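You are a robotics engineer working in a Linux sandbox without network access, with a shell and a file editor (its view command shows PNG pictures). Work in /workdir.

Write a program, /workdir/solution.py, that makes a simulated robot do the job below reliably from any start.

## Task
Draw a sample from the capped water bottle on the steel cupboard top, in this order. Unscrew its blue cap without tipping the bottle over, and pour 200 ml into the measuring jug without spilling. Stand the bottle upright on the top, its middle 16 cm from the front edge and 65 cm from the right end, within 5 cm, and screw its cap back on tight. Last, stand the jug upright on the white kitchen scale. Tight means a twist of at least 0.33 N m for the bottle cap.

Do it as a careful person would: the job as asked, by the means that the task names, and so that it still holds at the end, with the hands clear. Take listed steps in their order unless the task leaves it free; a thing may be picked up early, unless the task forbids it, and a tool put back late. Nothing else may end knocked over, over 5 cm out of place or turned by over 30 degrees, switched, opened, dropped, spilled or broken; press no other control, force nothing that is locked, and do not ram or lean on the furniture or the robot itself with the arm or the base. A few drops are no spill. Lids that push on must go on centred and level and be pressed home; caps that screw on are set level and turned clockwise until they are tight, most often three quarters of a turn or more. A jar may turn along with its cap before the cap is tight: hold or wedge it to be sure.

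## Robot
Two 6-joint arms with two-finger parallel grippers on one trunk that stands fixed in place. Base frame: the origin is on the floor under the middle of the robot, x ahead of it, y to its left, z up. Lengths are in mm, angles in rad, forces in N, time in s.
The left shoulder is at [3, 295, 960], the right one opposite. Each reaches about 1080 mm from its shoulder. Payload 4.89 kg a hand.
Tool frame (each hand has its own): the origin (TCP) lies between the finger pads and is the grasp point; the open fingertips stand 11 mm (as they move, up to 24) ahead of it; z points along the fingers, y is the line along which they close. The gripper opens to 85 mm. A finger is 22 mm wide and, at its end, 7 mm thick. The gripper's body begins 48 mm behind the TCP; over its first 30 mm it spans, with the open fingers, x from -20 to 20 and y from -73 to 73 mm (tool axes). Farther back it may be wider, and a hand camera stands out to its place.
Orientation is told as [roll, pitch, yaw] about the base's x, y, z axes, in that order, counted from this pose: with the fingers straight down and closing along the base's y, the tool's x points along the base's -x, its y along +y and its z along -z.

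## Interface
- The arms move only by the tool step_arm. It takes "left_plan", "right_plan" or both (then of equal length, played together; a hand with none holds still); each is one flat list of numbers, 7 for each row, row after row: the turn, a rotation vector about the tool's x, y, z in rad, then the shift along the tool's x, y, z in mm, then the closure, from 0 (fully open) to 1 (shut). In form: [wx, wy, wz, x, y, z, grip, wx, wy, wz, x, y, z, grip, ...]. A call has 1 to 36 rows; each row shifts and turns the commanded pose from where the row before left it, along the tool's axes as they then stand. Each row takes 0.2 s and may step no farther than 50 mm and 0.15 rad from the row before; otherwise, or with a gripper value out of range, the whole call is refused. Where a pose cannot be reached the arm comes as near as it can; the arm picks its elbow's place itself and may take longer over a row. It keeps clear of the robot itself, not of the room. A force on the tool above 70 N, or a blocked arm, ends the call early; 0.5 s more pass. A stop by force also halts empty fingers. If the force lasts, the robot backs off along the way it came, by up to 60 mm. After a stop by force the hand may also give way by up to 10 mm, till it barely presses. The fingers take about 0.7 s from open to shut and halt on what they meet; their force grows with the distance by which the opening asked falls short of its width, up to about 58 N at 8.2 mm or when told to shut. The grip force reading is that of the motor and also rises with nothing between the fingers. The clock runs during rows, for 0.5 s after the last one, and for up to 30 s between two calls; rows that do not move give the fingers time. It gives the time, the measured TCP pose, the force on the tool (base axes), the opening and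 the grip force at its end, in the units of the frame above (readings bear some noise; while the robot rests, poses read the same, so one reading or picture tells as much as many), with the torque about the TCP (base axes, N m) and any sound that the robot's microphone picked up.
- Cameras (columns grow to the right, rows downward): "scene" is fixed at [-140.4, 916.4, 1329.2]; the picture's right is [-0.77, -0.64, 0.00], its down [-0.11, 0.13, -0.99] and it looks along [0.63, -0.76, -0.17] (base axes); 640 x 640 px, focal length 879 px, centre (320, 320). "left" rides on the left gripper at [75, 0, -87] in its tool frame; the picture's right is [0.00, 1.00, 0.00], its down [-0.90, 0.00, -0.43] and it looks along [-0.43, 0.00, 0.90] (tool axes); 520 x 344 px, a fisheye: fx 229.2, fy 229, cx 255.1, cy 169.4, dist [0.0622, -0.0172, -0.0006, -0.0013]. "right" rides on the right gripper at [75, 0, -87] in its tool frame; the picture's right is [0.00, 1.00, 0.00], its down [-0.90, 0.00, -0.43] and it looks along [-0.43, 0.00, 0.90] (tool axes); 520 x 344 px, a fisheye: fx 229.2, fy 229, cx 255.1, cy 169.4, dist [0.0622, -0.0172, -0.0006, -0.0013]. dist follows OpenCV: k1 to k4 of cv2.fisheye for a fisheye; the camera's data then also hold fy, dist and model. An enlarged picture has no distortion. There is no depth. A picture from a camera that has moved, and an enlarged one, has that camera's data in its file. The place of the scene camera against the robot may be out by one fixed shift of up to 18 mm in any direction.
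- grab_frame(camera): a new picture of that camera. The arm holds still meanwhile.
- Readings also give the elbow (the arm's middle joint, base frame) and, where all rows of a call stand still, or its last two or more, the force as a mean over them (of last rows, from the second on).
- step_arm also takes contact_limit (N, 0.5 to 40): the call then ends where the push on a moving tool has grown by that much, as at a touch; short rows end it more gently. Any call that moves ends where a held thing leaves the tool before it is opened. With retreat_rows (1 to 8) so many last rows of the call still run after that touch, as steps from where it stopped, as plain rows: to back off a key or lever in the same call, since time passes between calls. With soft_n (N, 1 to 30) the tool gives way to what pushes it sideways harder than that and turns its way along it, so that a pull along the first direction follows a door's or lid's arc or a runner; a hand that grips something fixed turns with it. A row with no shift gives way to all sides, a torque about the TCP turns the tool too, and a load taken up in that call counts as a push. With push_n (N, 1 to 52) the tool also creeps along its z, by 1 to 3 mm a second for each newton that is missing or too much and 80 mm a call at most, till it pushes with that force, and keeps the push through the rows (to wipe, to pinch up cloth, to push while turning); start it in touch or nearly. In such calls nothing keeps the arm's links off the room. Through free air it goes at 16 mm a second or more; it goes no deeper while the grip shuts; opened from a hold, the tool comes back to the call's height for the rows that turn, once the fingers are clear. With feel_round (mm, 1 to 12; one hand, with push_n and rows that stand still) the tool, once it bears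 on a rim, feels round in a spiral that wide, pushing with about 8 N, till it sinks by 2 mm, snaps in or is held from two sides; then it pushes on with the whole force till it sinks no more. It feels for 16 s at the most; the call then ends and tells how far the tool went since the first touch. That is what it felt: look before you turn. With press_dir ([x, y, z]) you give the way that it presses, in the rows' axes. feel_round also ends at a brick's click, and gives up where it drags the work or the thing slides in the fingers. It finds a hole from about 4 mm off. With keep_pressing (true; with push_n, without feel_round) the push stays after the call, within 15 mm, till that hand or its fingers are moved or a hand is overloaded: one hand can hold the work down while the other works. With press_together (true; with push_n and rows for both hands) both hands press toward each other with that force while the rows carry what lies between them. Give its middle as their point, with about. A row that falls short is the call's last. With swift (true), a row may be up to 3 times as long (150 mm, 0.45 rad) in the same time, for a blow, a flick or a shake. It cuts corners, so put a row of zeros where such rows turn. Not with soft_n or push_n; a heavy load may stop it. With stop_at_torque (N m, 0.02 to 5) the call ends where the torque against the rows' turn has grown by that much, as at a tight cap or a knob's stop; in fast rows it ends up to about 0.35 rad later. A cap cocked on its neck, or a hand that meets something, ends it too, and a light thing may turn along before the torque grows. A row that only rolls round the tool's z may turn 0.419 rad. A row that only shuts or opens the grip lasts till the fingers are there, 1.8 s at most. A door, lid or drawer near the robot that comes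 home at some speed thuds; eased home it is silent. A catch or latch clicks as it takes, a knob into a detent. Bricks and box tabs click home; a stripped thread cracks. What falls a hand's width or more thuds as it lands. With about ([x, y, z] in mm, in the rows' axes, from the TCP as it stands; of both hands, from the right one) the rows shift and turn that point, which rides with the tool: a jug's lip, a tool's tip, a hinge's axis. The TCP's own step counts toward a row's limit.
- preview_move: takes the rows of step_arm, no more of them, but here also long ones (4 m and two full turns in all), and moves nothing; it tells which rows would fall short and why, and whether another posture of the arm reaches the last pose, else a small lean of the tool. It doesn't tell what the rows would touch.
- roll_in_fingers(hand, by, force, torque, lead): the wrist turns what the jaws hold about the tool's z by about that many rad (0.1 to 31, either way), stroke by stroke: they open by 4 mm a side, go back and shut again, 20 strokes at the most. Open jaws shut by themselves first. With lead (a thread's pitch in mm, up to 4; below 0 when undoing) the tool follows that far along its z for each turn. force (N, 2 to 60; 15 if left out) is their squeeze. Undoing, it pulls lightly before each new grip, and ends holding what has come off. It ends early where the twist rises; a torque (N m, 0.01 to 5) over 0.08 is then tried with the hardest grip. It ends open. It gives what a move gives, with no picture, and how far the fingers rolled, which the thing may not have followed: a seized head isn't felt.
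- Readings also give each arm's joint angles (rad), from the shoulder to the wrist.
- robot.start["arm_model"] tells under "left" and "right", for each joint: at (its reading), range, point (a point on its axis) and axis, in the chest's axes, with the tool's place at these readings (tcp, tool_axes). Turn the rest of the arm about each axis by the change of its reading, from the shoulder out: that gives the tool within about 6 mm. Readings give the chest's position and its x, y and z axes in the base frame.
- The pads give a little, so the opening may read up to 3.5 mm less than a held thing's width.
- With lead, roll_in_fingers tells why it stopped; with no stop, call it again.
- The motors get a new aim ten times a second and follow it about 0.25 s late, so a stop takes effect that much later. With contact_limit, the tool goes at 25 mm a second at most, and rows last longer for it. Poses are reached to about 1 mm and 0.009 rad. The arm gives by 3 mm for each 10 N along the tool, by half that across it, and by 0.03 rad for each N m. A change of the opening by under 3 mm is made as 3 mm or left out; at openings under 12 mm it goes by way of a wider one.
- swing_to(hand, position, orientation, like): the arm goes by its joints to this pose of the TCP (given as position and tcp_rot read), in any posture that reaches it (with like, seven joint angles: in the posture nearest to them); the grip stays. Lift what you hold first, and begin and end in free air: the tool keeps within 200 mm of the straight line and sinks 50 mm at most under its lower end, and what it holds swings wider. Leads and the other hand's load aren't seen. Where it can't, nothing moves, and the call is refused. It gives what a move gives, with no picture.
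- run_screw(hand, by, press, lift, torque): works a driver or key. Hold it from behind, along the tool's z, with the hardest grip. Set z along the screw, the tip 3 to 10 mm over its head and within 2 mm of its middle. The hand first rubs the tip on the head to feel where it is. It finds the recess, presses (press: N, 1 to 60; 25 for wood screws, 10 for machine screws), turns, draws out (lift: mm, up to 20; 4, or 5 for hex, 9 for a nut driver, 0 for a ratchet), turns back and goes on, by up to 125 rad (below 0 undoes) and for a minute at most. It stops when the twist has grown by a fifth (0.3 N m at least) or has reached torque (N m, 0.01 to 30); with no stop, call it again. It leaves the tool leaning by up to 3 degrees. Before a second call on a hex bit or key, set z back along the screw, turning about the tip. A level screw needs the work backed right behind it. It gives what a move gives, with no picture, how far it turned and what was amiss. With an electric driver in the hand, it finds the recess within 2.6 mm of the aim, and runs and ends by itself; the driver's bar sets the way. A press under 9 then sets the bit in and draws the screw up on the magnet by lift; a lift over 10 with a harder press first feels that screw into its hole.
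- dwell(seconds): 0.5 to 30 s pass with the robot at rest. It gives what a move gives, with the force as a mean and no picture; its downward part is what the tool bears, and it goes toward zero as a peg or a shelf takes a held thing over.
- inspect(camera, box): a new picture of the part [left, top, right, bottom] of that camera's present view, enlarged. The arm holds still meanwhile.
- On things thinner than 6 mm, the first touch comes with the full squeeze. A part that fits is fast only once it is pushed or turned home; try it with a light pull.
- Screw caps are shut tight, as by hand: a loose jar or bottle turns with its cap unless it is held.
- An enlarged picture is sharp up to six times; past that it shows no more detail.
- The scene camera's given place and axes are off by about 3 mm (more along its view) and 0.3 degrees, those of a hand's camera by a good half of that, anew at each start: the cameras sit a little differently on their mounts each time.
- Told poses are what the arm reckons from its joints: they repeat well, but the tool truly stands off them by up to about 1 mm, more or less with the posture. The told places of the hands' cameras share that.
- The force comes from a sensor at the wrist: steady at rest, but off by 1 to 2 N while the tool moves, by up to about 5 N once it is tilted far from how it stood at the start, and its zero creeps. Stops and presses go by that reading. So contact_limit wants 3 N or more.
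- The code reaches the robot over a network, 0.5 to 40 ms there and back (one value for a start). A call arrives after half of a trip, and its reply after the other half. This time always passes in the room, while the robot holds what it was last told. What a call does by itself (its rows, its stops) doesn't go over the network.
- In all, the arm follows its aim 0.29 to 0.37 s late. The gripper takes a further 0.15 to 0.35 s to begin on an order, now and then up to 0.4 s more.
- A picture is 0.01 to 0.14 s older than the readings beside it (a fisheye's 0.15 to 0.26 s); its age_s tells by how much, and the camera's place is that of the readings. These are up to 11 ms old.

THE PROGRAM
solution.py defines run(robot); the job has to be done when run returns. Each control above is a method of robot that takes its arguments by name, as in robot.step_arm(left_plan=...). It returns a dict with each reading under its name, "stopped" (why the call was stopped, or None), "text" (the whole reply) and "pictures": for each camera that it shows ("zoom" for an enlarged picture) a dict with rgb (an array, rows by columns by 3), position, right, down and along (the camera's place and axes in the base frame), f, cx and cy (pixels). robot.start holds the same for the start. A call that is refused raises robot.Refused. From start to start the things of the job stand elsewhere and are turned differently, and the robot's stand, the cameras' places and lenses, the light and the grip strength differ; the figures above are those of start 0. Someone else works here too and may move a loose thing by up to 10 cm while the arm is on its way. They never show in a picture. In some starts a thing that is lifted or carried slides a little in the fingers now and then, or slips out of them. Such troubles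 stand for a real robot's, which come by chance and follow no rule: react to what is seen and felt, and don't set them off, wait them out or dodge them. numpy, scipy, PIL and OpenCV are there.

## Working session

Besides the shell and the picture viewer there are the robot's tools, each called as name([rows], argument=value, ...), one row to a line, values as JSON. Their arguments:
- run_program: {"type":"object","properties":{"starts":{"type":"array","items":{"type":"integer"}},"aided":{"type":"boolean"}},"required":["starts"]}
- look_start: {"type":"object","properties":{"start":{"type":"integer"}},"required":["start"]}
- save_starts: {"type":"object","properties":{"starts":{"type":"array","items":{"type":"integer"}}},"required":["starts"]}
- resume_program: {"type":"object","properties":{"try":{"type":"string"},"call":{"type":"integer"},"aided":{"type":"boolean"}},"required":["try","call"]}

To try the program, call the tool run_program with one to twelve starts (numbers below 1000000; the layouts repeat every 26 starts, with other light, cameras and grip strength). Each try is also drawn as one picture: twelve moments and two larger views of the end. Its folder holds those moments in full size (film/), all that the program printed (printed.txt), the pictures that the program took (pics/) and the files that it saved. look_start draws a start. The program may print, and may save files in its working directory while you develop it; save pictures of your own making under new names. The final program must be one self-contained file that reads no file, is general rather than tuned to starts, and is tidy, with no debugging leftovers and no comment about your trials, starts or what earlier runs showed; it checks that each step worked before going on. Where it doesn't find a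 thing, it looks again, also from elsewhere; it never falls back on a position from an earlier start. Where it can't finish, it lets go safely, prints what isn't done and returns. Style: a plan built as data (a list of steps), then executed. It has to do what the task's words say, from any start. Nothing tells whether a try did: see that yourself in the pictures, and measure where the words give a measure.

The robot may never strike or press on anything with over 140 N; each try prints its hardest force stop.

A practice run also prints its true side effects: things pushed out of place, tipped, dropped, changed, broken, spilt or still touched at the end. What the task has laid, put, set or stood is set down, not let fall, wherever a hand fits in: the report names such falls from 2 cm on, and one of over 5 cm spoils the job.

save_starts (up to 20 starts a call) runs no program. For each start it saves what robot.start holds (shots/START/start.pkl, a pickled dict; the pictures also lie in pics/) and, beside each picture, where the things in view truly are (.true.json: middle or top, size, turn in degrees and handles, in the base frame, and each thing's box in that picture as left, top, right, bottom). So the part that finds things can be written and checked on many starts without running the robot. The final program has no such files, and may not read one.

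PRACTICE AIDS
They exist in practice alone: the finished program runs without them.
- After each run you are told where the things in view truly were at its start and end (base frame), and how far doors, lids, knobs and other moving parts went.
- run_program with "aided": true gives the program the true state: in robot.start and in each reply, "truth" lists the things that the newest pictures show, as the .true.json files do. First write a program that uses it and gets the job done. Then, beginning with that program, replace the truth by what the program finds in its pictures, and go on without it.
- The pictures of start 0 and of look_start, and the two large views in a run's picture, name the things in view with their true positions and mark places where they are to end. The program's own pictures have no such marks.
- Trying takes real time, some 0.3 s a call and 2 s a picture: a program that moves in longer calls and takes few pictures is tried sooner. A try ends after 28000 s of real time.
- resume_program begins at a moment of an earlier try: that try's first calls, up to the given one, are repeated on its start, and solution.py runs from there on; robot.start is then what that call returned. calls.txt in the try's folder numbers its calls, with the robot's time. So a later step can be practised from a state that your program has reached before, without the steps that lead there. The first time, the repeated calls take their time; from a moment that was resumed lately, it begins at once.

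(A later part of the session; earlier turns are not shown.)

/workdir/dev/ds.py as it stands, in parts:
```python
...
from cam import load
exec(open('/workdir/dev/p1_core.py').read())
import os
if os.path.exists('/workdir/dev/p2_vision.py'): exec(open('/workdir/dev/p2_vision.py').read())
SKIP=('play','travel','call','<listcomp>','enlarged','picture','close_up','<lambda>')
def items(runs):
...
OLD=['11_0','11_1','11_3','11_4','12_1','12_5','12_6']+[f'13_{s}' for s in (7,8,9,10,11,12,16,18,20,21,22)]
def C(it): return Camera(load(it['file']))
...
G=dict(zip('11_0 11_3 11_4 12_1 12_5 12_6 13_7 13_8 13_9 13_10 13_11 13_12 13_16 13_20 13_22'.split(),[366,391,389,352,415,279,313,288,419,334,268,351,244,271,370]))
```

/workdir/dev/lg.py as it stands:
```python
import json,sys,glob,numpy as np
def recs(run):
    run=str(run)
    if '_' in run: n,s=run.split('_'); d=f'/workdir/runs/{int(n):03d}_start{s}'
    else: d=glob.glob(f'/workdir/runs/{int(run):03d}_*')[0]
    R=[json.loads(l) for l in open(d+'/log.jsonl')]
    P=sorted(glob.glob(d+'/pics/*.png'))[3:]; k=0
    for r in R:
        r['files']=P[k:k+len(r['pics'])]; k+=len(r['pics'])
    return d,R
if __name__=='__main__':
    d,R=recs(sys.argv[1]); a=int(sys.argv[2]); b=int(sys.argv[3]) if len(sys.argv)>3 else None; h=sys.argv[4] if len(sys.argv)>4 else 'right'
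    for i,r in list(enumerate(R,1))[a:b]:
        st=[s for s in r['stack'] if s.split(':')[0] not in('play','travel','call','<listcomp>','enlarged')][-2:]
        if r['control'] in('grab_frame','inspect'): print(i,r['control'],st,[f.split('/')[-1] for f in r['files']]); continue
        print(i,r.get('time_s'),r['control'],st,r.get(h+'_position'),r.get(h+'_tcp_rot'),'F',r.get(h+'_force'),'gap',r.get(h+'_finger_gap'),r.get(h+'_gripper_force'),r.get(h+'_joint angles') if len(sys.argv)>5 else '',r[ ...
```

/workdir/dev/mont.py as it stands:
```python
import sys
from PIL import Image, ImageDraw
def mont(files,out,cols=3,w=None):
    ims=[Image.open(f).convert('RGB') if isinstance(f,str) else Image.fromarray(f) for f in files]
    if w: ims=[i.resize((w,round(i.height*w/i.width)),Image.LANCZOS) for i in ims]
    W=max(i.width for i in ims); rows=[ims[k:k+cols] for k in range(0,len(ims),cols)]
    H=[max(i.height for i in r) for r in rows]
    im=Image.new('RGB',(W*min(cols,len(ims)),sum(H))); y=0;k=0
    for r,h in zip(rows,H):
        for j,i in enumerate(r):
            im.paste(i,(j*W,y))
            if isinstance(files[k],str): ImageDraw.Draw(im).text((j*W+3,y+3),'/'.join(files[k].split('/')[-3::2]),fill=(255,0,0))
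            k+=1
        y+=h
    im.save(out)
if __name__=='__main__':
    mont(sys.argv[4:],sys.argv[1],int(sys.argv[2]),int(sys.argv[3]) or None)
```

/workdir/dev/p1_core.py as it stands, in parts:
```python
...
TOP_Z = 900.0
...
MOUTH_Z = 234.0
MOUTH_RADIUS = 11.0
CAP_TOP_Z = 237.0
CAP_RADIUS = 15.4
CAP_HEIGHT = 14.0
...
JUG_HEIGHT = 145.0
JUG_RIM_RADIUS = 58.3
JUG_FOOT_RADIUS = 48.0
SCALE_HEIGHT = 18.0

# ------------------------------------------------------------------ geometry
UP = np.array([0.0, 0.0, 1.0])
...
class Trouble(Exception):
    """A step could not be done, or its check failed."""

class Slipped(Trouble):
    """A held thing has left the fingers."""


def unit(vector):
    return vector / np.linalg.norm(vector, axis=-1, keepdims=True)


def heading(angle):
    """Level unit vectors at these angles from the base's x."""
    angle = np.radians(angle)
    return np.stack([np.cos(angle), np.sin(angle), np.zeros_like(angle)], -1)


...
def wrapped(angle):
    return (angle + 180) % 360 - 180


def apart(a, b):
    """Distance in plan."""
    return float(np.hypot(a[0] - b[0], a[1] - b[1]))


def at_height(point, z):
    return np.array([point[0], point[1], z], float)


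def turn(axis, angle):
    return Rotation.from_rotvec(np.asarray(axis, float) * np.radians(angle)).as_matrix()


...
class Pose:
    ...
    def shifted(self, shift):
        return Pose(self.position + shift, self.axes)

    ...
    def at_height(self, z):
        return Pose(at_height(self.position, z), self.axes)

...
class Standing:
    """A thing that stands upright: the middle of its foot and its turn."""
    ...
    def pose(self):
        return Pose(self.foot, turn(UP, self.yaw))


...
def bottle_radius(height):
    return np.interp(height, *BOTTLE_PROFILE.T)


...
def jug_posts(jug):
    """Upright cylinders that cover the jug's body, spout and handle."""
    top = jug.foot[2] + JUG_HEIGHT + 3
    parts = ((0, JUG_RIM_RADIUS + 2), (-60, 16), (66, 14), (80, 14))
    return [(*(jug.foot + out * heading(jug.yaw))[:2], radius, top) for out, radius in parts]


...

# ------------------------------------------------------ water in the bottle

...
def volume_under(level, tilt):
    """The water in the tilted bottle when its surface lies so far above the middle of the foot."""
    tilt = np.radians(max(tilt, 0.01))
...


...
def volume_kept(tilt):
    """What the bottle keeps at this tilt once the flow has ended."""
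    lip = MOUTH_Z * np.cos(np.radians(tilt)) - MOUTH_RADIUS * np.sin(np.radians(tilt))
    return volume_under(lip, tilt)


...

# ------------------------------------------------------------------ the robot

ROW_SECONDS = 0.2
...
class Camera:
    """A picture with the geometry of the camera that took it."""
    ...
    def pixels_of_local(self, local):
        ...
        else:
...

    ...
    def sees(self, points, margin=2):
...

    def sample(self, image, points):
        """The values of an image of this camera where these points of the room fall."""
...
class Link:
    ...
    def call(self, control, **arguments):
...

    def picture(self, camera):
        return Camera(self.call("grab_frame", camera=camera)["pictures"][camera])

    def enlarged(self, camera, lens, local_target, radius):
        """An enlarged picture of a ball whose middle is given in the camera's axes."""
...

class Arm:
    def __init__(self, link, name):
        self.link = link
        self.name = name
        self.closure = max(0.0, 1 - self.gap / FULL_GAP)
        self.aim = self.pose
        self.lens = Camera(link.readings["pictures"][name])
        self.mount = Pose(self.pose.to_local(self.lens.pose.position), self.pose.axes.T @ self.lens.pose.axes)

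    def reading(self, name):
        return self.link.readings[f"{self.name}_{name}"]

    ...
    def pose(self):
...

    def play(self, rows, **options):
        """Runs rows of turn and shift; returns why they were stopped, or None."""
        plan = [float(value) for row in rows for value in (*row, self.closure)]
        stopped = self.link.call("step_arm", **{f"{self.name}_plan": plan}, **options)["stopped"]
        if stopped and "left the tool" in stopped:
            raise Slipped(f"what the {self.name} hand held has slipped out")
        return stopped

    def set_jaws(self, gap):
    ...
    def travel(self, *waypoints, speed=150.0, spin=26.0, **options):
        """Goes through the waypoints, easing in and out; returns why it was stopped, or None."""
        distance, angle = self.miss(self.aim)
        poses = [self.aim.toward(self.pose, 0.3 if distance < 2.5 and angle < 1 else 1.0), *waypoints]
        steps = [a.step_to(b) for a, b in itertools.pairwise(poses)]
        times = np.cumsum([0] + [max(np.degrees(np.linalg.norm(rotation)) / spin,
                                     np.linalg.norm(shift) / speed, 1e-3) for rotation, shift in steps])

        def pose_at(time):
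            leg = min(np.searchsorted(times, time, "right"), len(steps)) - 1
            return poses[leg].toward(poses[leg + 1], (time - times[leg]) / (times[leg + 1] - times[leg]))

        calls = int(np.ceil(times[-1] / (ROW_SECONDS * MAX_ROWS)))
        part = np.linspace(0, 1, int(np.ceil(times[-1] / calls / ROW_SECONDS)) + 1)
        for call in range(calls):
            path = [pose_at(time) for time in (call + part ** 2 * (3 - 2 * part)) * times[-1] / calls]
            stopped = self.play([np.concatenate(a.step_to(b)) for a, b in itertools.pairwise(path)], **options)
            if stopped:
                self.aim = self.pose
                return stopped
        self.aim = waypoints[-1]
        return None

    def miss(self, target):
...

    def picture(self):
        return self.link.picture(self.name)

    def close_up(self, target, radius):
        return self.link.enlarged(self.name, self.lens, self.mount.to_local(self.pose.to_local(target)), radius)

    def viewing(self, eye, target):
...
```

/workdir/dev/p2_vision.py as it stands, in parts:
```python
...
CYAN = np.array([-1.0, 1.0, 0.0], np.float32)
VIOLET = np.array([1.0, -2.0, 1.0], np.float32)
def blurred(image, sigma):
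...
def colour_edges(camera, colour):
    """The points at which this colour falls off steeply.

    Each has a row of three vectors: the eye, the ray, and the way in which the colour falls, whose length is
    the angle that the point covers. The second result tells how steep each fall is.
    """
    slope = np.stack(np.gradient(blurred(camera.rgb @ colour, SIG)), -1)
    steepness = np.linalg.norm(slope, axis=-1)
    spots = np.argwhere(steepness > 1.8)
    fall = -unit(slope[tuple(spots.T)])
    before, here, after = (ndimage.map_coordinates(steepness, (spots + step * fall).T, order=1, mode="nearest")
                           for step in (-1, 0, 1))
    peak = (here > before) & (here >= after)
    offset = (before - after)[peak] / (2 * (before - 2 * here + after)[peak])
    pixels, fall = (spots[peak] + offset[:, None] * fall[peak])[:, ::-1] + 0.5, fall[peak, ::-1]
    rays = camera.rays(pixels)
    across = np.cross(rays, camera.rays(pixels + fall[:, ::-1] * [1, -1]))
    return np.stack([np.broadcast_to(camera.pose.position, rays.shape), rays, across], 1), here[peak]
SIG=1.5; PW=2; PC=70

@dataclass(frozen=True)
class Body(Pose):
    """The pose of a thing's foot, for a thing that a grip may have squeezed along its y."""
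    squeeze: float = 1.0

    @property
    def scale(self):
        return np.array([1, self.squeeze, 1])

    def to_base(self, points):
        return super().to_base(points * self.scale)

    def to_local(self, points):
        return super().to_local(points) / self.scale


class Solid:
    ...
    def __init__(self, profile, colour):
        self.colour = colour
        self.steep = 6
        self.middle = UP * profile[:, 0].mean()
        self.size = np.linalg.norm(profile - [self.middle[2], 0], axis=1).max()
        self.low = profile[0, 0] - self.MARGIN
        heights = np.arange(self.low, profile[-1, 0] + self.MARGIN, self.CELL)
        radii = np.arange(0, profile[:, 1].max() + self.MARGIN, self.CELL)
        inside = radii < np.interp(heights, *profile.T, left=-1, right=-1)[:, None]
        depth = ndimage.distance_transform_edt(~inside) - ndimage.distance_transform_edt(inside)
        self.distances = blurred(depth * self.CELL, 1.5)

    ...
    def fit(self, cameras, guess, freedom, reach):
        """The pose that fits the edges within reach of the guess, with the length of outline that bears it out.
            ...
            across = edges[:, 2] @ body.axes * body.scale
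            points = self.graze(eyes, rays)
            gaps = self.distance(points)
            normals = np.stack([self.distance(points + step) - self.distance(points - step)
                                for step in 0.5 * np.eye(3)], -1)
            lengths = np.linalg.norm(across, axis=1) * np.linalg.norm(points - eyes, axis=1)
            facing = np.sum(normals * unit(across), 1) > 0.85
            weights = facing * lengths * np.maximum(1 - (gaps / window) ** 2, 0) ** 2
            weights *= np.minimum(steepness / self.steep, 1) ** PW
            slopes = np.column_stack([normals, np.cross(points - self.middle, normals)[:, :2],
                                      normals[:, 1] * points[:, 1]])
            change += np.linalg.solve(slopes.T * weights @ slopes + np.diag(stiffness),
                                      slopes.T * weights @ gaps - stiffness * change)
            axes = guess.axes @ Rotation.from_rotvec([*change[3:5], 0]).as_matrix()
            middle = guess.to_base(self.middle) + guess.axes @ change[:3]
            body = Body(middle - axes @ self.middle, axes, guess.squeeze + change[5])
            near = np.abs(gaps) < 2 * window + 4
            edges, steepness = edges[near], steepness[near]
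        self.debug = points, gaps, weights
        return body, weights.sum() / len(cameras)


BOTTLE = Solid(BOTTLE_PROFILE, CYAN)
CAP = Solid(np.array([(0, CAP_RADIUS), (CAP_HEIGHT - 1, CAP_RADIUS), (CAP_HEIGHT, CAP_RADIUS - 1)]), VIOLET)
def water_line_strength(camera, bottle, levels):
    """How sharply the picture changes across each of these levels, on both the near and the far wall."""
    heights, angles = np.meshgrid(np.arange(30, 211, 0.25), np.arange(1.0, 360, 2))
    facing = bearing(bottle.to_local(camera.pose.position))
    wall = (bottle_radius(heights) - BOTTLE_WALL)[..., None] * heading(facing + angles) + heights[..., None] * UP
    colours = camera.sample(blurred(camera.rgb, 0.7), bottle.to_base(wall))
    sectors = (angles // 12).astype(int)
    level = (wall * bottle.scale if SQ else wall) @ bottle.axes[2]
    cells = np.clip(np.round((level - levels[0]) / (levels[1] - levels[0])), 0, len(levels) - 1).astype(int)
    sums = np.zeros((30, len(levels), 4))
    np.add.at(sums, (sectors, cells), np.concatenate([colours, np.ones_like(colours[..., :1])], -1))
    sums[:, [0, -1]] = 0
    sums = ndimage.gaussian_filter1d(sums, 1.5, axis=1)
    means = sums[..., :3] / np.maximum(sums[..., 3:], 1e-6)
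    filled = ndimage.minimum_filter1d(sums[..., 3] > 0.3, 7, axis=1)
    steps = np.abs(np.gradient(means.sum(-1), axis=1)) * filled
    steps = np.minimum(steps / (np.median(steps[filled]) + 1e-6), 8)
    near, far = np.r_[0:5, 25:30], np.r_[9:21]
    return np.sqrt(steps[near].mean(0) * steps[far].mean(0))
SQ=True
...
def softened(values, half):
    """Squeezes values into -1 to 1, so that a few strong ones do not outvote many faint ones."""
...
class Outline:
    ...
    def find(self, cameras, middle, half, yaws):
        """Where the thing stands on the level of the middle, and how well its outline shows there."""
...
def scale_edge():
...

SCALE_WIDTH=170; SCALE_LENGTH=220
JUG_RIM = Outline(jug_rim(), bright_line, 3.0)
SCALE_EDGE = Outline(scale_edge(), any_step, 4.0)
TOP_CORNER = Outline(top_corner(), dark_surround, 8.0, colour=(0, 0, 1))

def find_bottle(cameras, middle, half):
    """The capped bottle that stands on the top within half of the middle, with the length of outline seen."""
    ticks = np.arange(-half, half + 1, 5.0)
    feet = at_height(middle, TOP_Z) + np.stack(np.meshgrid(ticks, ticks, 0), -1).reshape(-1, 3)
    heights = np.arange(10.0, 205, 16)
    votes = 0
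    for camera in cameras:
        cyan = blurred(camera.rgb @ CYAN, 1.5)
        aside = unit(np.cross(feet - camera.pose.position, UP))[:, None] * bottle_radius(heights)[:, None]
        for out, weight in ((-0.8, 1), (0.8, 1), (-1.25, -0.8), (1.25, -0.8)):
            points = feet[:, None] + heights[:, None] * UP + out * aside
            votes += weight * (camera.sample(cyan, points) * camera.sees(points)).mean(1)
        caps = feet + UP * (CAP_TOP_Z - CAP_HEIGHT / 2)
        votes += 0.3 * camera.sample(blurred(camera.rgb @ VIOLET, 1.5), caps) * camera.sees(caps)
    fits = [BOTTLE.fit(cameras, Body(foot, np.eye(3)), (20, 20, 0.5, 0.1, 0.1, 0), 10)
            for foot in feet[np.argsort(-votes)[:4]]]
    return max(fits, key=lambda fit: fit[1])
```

View /tmp/a.png

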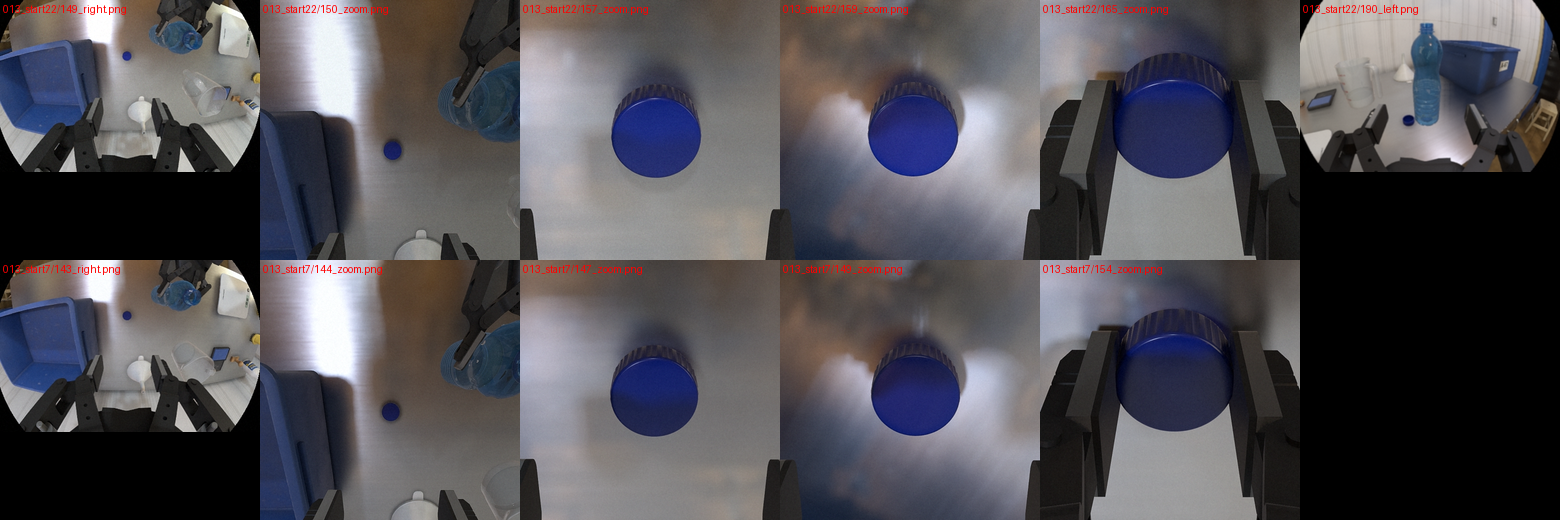

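```bash
cd /workdir/dev; cp p2_vision.py p2_vision_v1.py; cp p3_steps.py p3_steps_v2.py; cp p1_core.py p1_core_v1.py
python - <<'E'
import re
s=open('p1_core.py').read()
s=s.replace('''MOUTH_RADIUS = 11.0
''','''MOUTH_RADIUS = 11.0
MENISCUS = 2.8
''')
s=s.replace('''SCALE_HEIGHT = 18.0
''','''JUG_FLOOR_Z = 6.0
SCALE_WIDTH = 170.0
SCALE_LENGTH = 220.0
SCALE_HEIGHT = 18.0
PAN_TO_SCALE_MIDDLE = 18.0
PAN_HALF_WIDTH = 70.0
''')
s=s.replace('''class Slipped(Trouble):
    """A held thing has left the fingers."""


''','')
s=s.replace('''def turn(axis, angle):''','''def grid(middle, half, step):
    """The points of a level square grid round the middle."""
    ticks = np.arange(-half, half + step / 2, step)
    return middle + np.stack(np.meshgrid(ticks, ticks, 0.0), -1).reshape(-1, 3)


def turn(axis, angle):''')
s=s.replace("parts = ((0, JUG_RIM_RADIUS + 2), (-60, 16), (66, 14), (80, 14))","parts = ((0, JUG_RIM_RADIUS + 2), (-56, 16), (66, 13), (78, 13), (90, 13))")
s=s.replace("# ------------------------------------------------------ water in the bottle","# --------------------------------------------------------------------- water")
s=s.replace("    return volume_under(lip, tilt)","    return volume_under(lip + MENISCUS, tilt)")
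s=s.replace('''# ------------------------------------------------------------------ the robot
''','''def jug_bore(level):
    return np.interp(level, [0, JUG_HEIGHT], [JUG_FOOT_RADIUS - 0.5, JUG_RIM_RADIUS - 1.3])


def jug_volume(level):
    return np.pi * jug_bore((level + JUG_FLOOR_Z) / 2) ** 2 * (level - JUG_FLOOR_Z) / 1000


# ------------------------------------------------------------------ the robot
''')
s=s.replace('''        self.mount = Pose(self.pose.to_local(self.lens.pose.position), self.pose.axes.T @ self.lens.pose.axes)
''','''        self.mount = Pose(self.pose.to_local(self.lens.pose.position), self.pose.axes.T @ self.lens.pose.axes)
        self.mount_error = np.zeros(3)
''')
s=s.replace('''    def play(self, rows, **options):''','''    @property
    def grip_force(self):
        return self.reading("gripper_force")

    def grips(self, least, most):
        """Tells whether the fingers press on something of such a width."""
        return least < self.gap < most and self.grip_force > 8

    def play(self, rows, **options):''')
s=s.replace('''        stopped = self.link.call("step_arm", **{f"{self.name}_plan": plan}, **options)["stopped"]
        if stopped and "left the tool" in stopped:
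            raise Slipped(f"what the {self.name} hand held has slipped out")
        return stopped
''','''        return self.link.call("step_arm", **{f"{self.name}_plan": plan}, **options)["stopped"]
''')
s=s.replace('''            if stopped:
                self.aim = self.pose
                return stopped
''','''            if stopped:
                self.aim = self.pose
                if "left the tool" in stopped:
                    raise Trouble(f"what the {self.name} hand held has slipped")
                return stopped
''')
s=s.replace('''    def picture(self):
        return self.link.picture(self.name)

    def close_up(self, target, radius):
        return self.link.enlarged(self.name, self.lens, self.mount.to_local(self.pose.to_local(target)), radius)
''','''    def camera(self, picture):
        camera = Camera(picture)
        camera.pose = camera.pose.shifted(-self.pose.axes @ self.mount_error)
        return camera

    def picture(self):
        return self.camera(self.link.call("grab_frame", camera=self.name)["pictures"][self.name])

    def close_up(self, target, radius):
        """An enlarged picture of a ball round the target."""
        local = self.mount.to_local(self.pose.to_local(target))
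        size = np.array(self.lens.rgb.shape[1::-1])
        half = np.clip(self.lens.focal[0] * np.arctan2(radius, np.linalg.norm(local)), 30, size.min() / 2)
        middle = np.clip(self.lens.pixels_of_local(local), half, size - half)
        box = [int(value) for value in (*(middle - half), *(middle + half))]
        return self.camera(self.link.call("inspect", camera=self.name, box=box)["pictures"]["zoom"])
''')
a=s.index("    def picture(self, camera):"); b=s.index("class Arm:")
s=s[:a].rstrip()+"\n\n\n"+s[b:]
open('p1_core.py','w').write(s)

s=open('p2_vision.py').read()
s=s.replace("SIG=1.5; PW=2; PC=70\n","\n").replace("colour, SIG)","colour, 1.5)")
s=s.replace("        self.steep = 6\n","").replace("np.minimum(steepness / self.steep, 1) ** PW","np.minimum(steepness / 6, 1) ** 2")
s=s.replace("        self.debug = points, gaps, weights\n","")
s=s.replace("level = (wall * bottle.scale if SQ else wall) @ bottle.axes[2]","level = wall @ bottle.axes[2]").replace("SQ=True\n","")
s=s.replace("SCALE_WIDTH=170; SCALE_LENGTH=220\n","\n")
a=s.index("def find_bottle(")
s=s[:a]+'''# -------------------------------------------------------- seeing: the things

PLUMB = (0.05, 0.05)


def see_corner(camera, middle):
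    """The top's front right corner, turned so that its x runs to the wall."""
    corner, strength = TOP_CORNER.find([camera], middle, 300, range(-12, 13, 2))
    return corner if strength > 0.65 else None


def see_scale(camera, middle):
    """The middle of the scale's pan, turned so that its y points to the display."""
    scale, strength = SCALE_EDGE.find([camera], middle, 160, range(-90, 90, 3))
    strip = np.array([(x, y, SCALE_HEIGHT) for x in range(-30, 31, 4) for y in range(78, 95, 4)])
    ends = [Standing(scale.foot, wrapped(scale.yaw + half_turn)) for half_turn in (0, 180)]
    display = min(ends, key=lambda end: camera.sample(camera.rgb, end.pose.to_base(strip))[:, 0].mean())
    return Standing(display.pose.to_base([0, -PAN_TO_SCALE_MIDDLE, 0]), display.yaw) if strength > 0.55 else None


def see_jug(camera, middle):
    """The jug on the level of the middle, turned so that its x points to the handle."""
    jug, strength = JUG_RIM.find([camera], middle, 130, range(0, 360, 10))
    return jug if strength > 0.36 else None


def see_sample(camera, jug):
    """The volume in the jug, from the ring at which the water's surface meets its wall."""
    levels = np.arange(JUG_FLOOR_Z + 6, 70, 0.1)
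    image = np.log(blurred(camera.rgb.mean(2), 1.0) + 10)
    inside, outside = (camera.sample(image, jug.foot + levels[:, None, None] * UP
                                     + (jug_bore(levels) + out)[:, None, None] * heading(np.arange(0, 360, 3.0)))
                       for out in (-1.2, 1.2))
    strengths = softened(outside - inside, 0.04).mean(1)
    return jug_volume(levels[strengths.argmax()]) if strengths.max() > 0.25 else None


def see_bottle(camera, middle):
    """The bottle that stands on the top near the middle."""
    feet = grid(at_height(middle, TOP_Z), 150, 5)
    heights = np.arange(10.0, 205, 16)
    cyan = blurred(camera.rgb @ CYAN, 1.5)
    aside = unit(np.cross(feet - camera.pose.position, UP))[:, None] * bottle_radius(heights)[:, None]
    votes = 0
    for out, weight in ((-0.8, 1), (0.8, 1), (-1.25, -0.8), (1.25, -0.8)):
        points = feet[:, None] + heights[:, None] * UP + out * aside
        votes += weight * (camera.sample(cyan, points) * camera.sees(points)).mean(1)
    fits = [BOTTLE.fit([camera], Body(foot, np.eye(3)), (20, 20, 0.5, *PLUMB, 0), 10)
            for foot in feet[np.argsort(-votes)[:4]]]
    bottle, outline = max(fits, key=lambda fit: fit[1])
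    return Standing(at_height(bottle.position, TOP_Z)) if outline > 70 else None


def see_filling(cameras, bottle):
    """The volume in the standing bottle, from its water line."""
    levels = np.arange(90, 210, 0.25)
    bodies = [BOTTLE.fit([camera], Body(bottle.foot, np.eye(3)), (5, 5, 3, 0.3, 0.3, 0), 6)[0] for camera in cameras]
    strengths = np.mean([water_line_strength(camera, body, levels) for camera, body in zip(cameras, bodies)], 0)
    return volume_under(levels[strengths.argmax()], 0) if strengths.max() > 2 * np.median(strengths) else None


def see_cap_on_neck(camera, foot, freedom=(10, 10, 5, *PLUMB, 0)):
    cap, outline = CAP.fit([camera], Body(foot + UP * (CAP_TOP_Z - CAP_HEIGHT), np.eye(3)), freedom, 8)
    return cap if outline > 30 else None


def spot_loose_cap(camera, middle):
    """Roughly where the cap lies on the top: the most violet patch of its size."""
    spots = grid(at_height(middle, TOP_Z + CAP_HEIGHT / 2), 160, 4)
    spots = spots[camera.sees(spots)]
    violet = blurred(camera.rgb @ VIOLET / (camera.rgb.sum(2) + 30), 1.0)
    ring = heading(np.arange(0, 360, 30.0))
    inner, outer = (camera.sample(violet, spots[:, None] + radius * ring) for radius in (6, 30))
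    contrasts = inner.mean(1) - np.sort(outer, 1)[:, -3]
    return Standing(at_height(spots[contrasts.argmax()], TOP_Z)) if contrasts.max(initial=0) > 0.12 else None
'''
open('p2_vision.py','w').write(s)
E
cat > t15.py <<'E'
from ds import *
import ds,time
D=items(OLD)
last={}
def spy(o,n):
    f=getattr(o,n)
    def g(*a,**k):
        r=f(*a,**k); last.setdefault(n,[]).append(r[1]); return r
    setattr(o,n,g)
spy(BOTTLE,'fit');spy(SCALE_EDGE,'find')
for run in OLD:
    I=[i for i in D if i['run']==run]; g=lambda n,k:[i for i in I if (i['name'],i['k'])==(n,k)]
    s=run+' B'; t=time.time()
    for it in g('survey',2)+g('survey',3)+g('take_bottle',1)+g('take_bottle',2):
        f,y=foot(it,'capped water bottle'); last.clear(); b=see_bottle(C(it),f+[22,-33,0]); s+=' %3.0f'%max(last['fit'])+('(%2.0f)'%apart(b.foot,f) if b else '(--)')
    s+=' false'
    for it,m in ((g('survey',2)[0],[850,-480,900]),(g('survey',3)[0],[950,230,900]),(g('take_bottle',1)[0],[950,-300,900])):
        last.clear(); b=see_bottle(C(it),np.array(m,float)); s+=' %3.0f'%max(last['fit'])
    pan=np.array(I[0]['T']['kitchen scale pan']['top']); s+=' S'
    for it in g('survey',2)+g('survey',4)+g('stand_jug_on_scale',4):
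        last.clear(); b=see_scale(C(it),at_height(pan+[30,-40,0],900)); s+=' %.2f'%last['find'][0]+('(%2.0f,%2.0f)'%(apart(b.foot,pan),b.yaw) if b else '(--)')
    s+=' false'
    for it,m in ((g('survey',4)[0],[850,-480,900]),(g('survey',3)[0],[900,-150,900]),(g('survey',4)[0],[700,-150,900])):
        last.clear(); b=see_scale(C(it),np.array(m,float)); s+=' %.2f'%last['find'][0]
    f,y=foot(g('take_bottle',1)[0],'capped water bottle')
    s+=' V %s'%round(see_filling([C(i) for i in g('take_bottle',1)+g('take_bottle',2)],Standing(f)) or 0)
    for it in g('stand_bottle/look_at_jug',1):
        f,y=foot(it,'measuring jug'); j=see_jug(C(it),f); s+=' %s/%s'%(round(see_sample(C(it),j) or 0),G[run])
    for it in g('screw_cap_on/pick_up_cap',2):
        f,y=foot(it,'bottle cap'); b=spot_loose_cap(C(it),f+[30,20,0]); s+=' cap %s'%(b and round(apart(b.foot,f)))
    print(s,round(time.time()-t))
E
python t15.py
```

```text
11_0 B 176( 2) 196( 2) 255( 3) 274( 3) false   0  11 102 S 0.80( 3, 0) 0.82( 2, 1) 0.72( 5, 0) false 0.55 0.45 0.39 V 498 194/366 2
11_1 B 181( 2) 164( 3) 305( 1) 254( 1) false   0  12  15 S 0.84( 4, 0) 0.88( 2,-0) false 0.55 0.49 0.41 V 505 2
11_3 B 157( 2) 159( 2) 239( 1) 305( 2) false   0   8  88 S 0.75( 2, 0) 0.78( 2,-0) 0.65( 3, 0) false 0.49 0.45 0.36 V 539 224/391 2
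11_4 B 130( 2) 172( 1) 305( 2) 282( 2) false   0   7 108 S 0.80( 5, 0) 0.82( 3, 0) 0.70( 3, 0) false 0.53 0.45 0.37 V 515 227/389 2
12_1 B 181( 2) 164( 3) 281( 1) 263( 1) false   0  12  17 S 0.84( 4, 0) 0.88( 2,-0) 0.70( 5, 2) false 0.55 0.49 0.41 V 505 183/352 cap 7 2
12_5 B 119( 5) 147( 6) 244( 1) 259( 1) false   0  14 101 S 0.90( 7, 1) 0.94( 5, 0) 0.78( 4, 0) false 0.53 0.47 0.37 V 544 243/415 cap 2 2
12_6 B 128( 1) 181( 2) 301( 3) 278( 3) false   0   6  16 S 0.79( 1, 1) 0.83( 3, 0) 0.74( 5, 1) false 0.53 0.43 0.33 V 428 108/279 cap 7 2
13_7 B 166( 3) 172( 3) 279( 3) 224( 3) false   0  14 253 S 0.89( 4,-0) 0.93( 2,-0) 0.73( 3, 1) false 0.54 0.48 0.40 V 441 149/313 cap 4 2
13_8 B 144( 4) 158( 3) 288( 2) 260( 2) false   0  11 153 S 0.84( 6, 0) 0.90( 4,-0) 0.80( 1, 1) false 0.49 0.43 0.36 V 433 119/288 cap 4 2
13_9 B 150( 4) 139( 4) 266( 3) 285( 3) false   0  11  48 S 0.76( 3, 1) 0.81( 4,-0) 0.70( 4,-0) false 0.53 0.44 0.36 V 542 253/419 cap 7 2
13_10 B 153( 2) 166( 2) 265( 3) 271( 2) false   0  10  18 S 0.63( 0, 1) 0.71( 1, 1) 0.67( 1, 0) false 0.51 0.43 0.34 V 466 169/334 cap 4 2
13_11 B 151( 4) 151( 4) 337( 2) 316( 2) false   0  13  88 S 0.78( 4, 1) 0.80( 1,-0) 0.76(11,-0) false 0.54 0.50 0.35 V 400 103/268 cap 7 2
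13_12 B 151( 2) 156( 3) 238( 1) 277( 0) false   0  10  99 S 0.82( 1, 1) 0.87( 1, 0) 0.72( 5, 1) false 0.54 0.43 0.34 V 479 186/351 cap 7 2
13_16 B 180( 2) 191( 0) 298( 1) 324( 1) false   0  12 207 S 0.77( 4, 0) 0.79( 4,-0) 0.75( 8, 1) false 0.53 0.49 0.42 V 408 81/244 cap 4 2
13_18 B 148( 3) 134( 2) 260( 4) 236( 2) false   0  11  11 S 0.81( 5, 0) 0.83( 5, 0) false 0.54 0.42 0.35 V 479 2
13_20 B 187( 1) 213( 1) 301( 1) 335( 2) false   0  13 226 S 0.79( 4, 0) 0.81( 5,-0) 0.80( 6,-0) false 0.53 0.51 0.44 V 409 115/271 cap 6 2
13_21 B 180( 4) 221( 2) 292( 4) 235( 4) false   0   2 218 S 0.89( 7,-0) 0.87( 4,-0) false 0.62 0.45 0.44 V 472 2
13_22 B 151( 3) 159( 4) 243( 3) 264( 4) false   0  11 176 S 0.94( 3,-0) 0.95( 3,-0) 0.80( 5,-0) false 0.53 0.48 0.44 V 515 203/370 cap 8 2
```

```bash
cd /workdir/dev; cat > t16.py <<'E'
from ds import *
D=items(OLD)
def q(c,m):
    sc,st=SCALE_EDGE.find([c],np.array(m,float),160,range(-90,90,3))
    red=c.rgb[...,0]
    pan=c.sample(red,sc.pose.to_base(grid(UP*18,70,10))); ring=c.sample(red,sc.pose.to_base(scale_edge()*[1.25,1.2,0]))
    return '%.2f/%.2f/%.2f/%3.0f'%(st,np.median(pan)/np.median(ring),np.subtract(*np.percentile(pan,[75,25]))/np.median(pan),np.median(pan))
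for run in OLD:
    I=[i for i in D if i['run']==run]; g=lambda n,k:[i for i in I if (i['name'],i['k'])==(n,k)]
    pan=np.array(I[0]['T']['kitchen scale pan']['top'])
    print(run,*[q(C(it),at_height(pan+[30,-40,0],900)) for it in g('survey',2)+g('survey',4)+g('stand_jug_on_scale',4)],'F',*[q(C(it),m) for it,m in ((g('survey',4)[0],[850,-480,900]),(g('survey',3)[0],[900,-150,900]),(g('survey',4)[0],[700,-150,900]))])
E
python t16.py
```

```text
11_0 0.80/1.45/0.08/191 0.82/1.53/0.06/197 0.72/1.15/0.24/150 F 0.55/1.06/0.06/ 57 0.45/1.30/0.09/190 0.39/1.37/0.11/190
11_1 0.84/1.49/0.06/211 0.88/1.53/0.08/229 F 0.55/1.06/0.06/ 74 0.49/1.27/0.13/202 0.41/1.34/0.15/235
11_3 0.75/1.47/0.08/170 0.78/1.51/0.06/168 0.65/1.16/0.21/138 F 0.49/0.61/0.11/ 39 0.45/1.28/0.10/164 0.36/1.23/0.10/157
11_4 0.80/1.49/0.10/146 0.82/1.55/0.06/170 0.70/1.18/0.22/128 F 0.53/0.62/0.11/ 41 0.45/1.21/0.10/165 0.37/1.29/0.17/169
12_1 0.84/1.49/0.06/211 0.88/1.53/0.08/229 0.70/1.19/0.19/177 F 0.55/1.06/0.06/ 74 0.49/1.27/0.13/202 0.41/1.34/0.15/235
12_5 0.90/1.56/0.11/156 0.94/1.63/0.09/176 0.78/1.21/0.30/142 F 0.53/0.58/0.09/ 37 0.47/0.91/0.18/127 0.37/1.69/0.27/174
12_6 0.79/1.47/0.06/189 0.83/1.56/0.06/196 0.74/1.12/0.28/133 F 0.53/0.67/0.10/ 49 0.43/1.14/0.13/144 0.33/0.96/0.59/156
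13_7 0.89/1.57/0.08/181 0.93/1.62/0.07/181 0.73/1.19/0.58/132 F 0.54/0.59/0.10/ 40 0.48/1.60/0.15/154 0.40/1.39/0.19/159
13_8 0.84/1.52/0.09/189 0.90/1.59/0.07/190 0.80/1.19/0.27/146 F 0.49/0.63/0.11/ 40 0.43/1.26/0.12/151 0.36/1.26/0.15/169
13_9 0.76/1.36/0.05/174 0.81/1.54/0.06/184 0.70/1.22/0.26/153 F 0.53/0.59/0.12/ 44 0.44/1.13/0.17/144 0.36/0.76/0.26/120
13_10 0.63/1.45/0.06/174 0.71/1.49/0.05/163 0.67/1.07/0.27/137 F 0.51/0.46/0.16/ 42 0.43/1.55/0.13/119 0.34/1.06/0.44/157
13_11 0.78/1.48/0.10/175 0.80/1.52/0.07/210 0.76/1.20/0.23/151 F 0.54/0.62/0.13/ 51 0.50/1.02/0.13/140 0.35/1.01/0.55/174
13_12 0.82/1.50/0.07/157 0.87/1.58/0.08/154 0.72/1.19/0.22/132 F 0.54/1.03/0.06/ 53 0.43/1.18/0.15/124 0.34/1.00/0.56/145
13_16 0.77/1.44/0.11/173 0.79/1.53/0.07/199 0.75/1.11/0.38/135 F 0.53/0.48/0.12/ 48 0.49/1.80/0.08/192 0.42/1.43/0.08/185
13_18 0.81/1.42/0.07/158 0.83/1.56/0.07/174 F 0.54/1.06/0.06/ 53 0.42/1.32/0.08/148 0.35/1.20/0.09/167
13_20 0.79/1.46/0.11/153 0.81/1.54/0.06/170 0.80/1.21/0.22/136 F 0.53/0.58/0.12/ 40 0.51/2.08/0.11/157 0.44/1.91/0.15/158
13_21 0.89/1.53/0.04/196 0.87/1.57/0.05/213 F 0.62/1.24/0.06/ 61 0.45/1.23/0.11/171 0.44/0.94/0.11/139
13_22 0.94/1.62/0.04/188 0.95/1.70/0.04/196 0.80/1.25/0.30/152 F 0.53/1.53/0.21/ 68 0.48/1.18/0.25/151 0.44/0.88/0.12/124
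```

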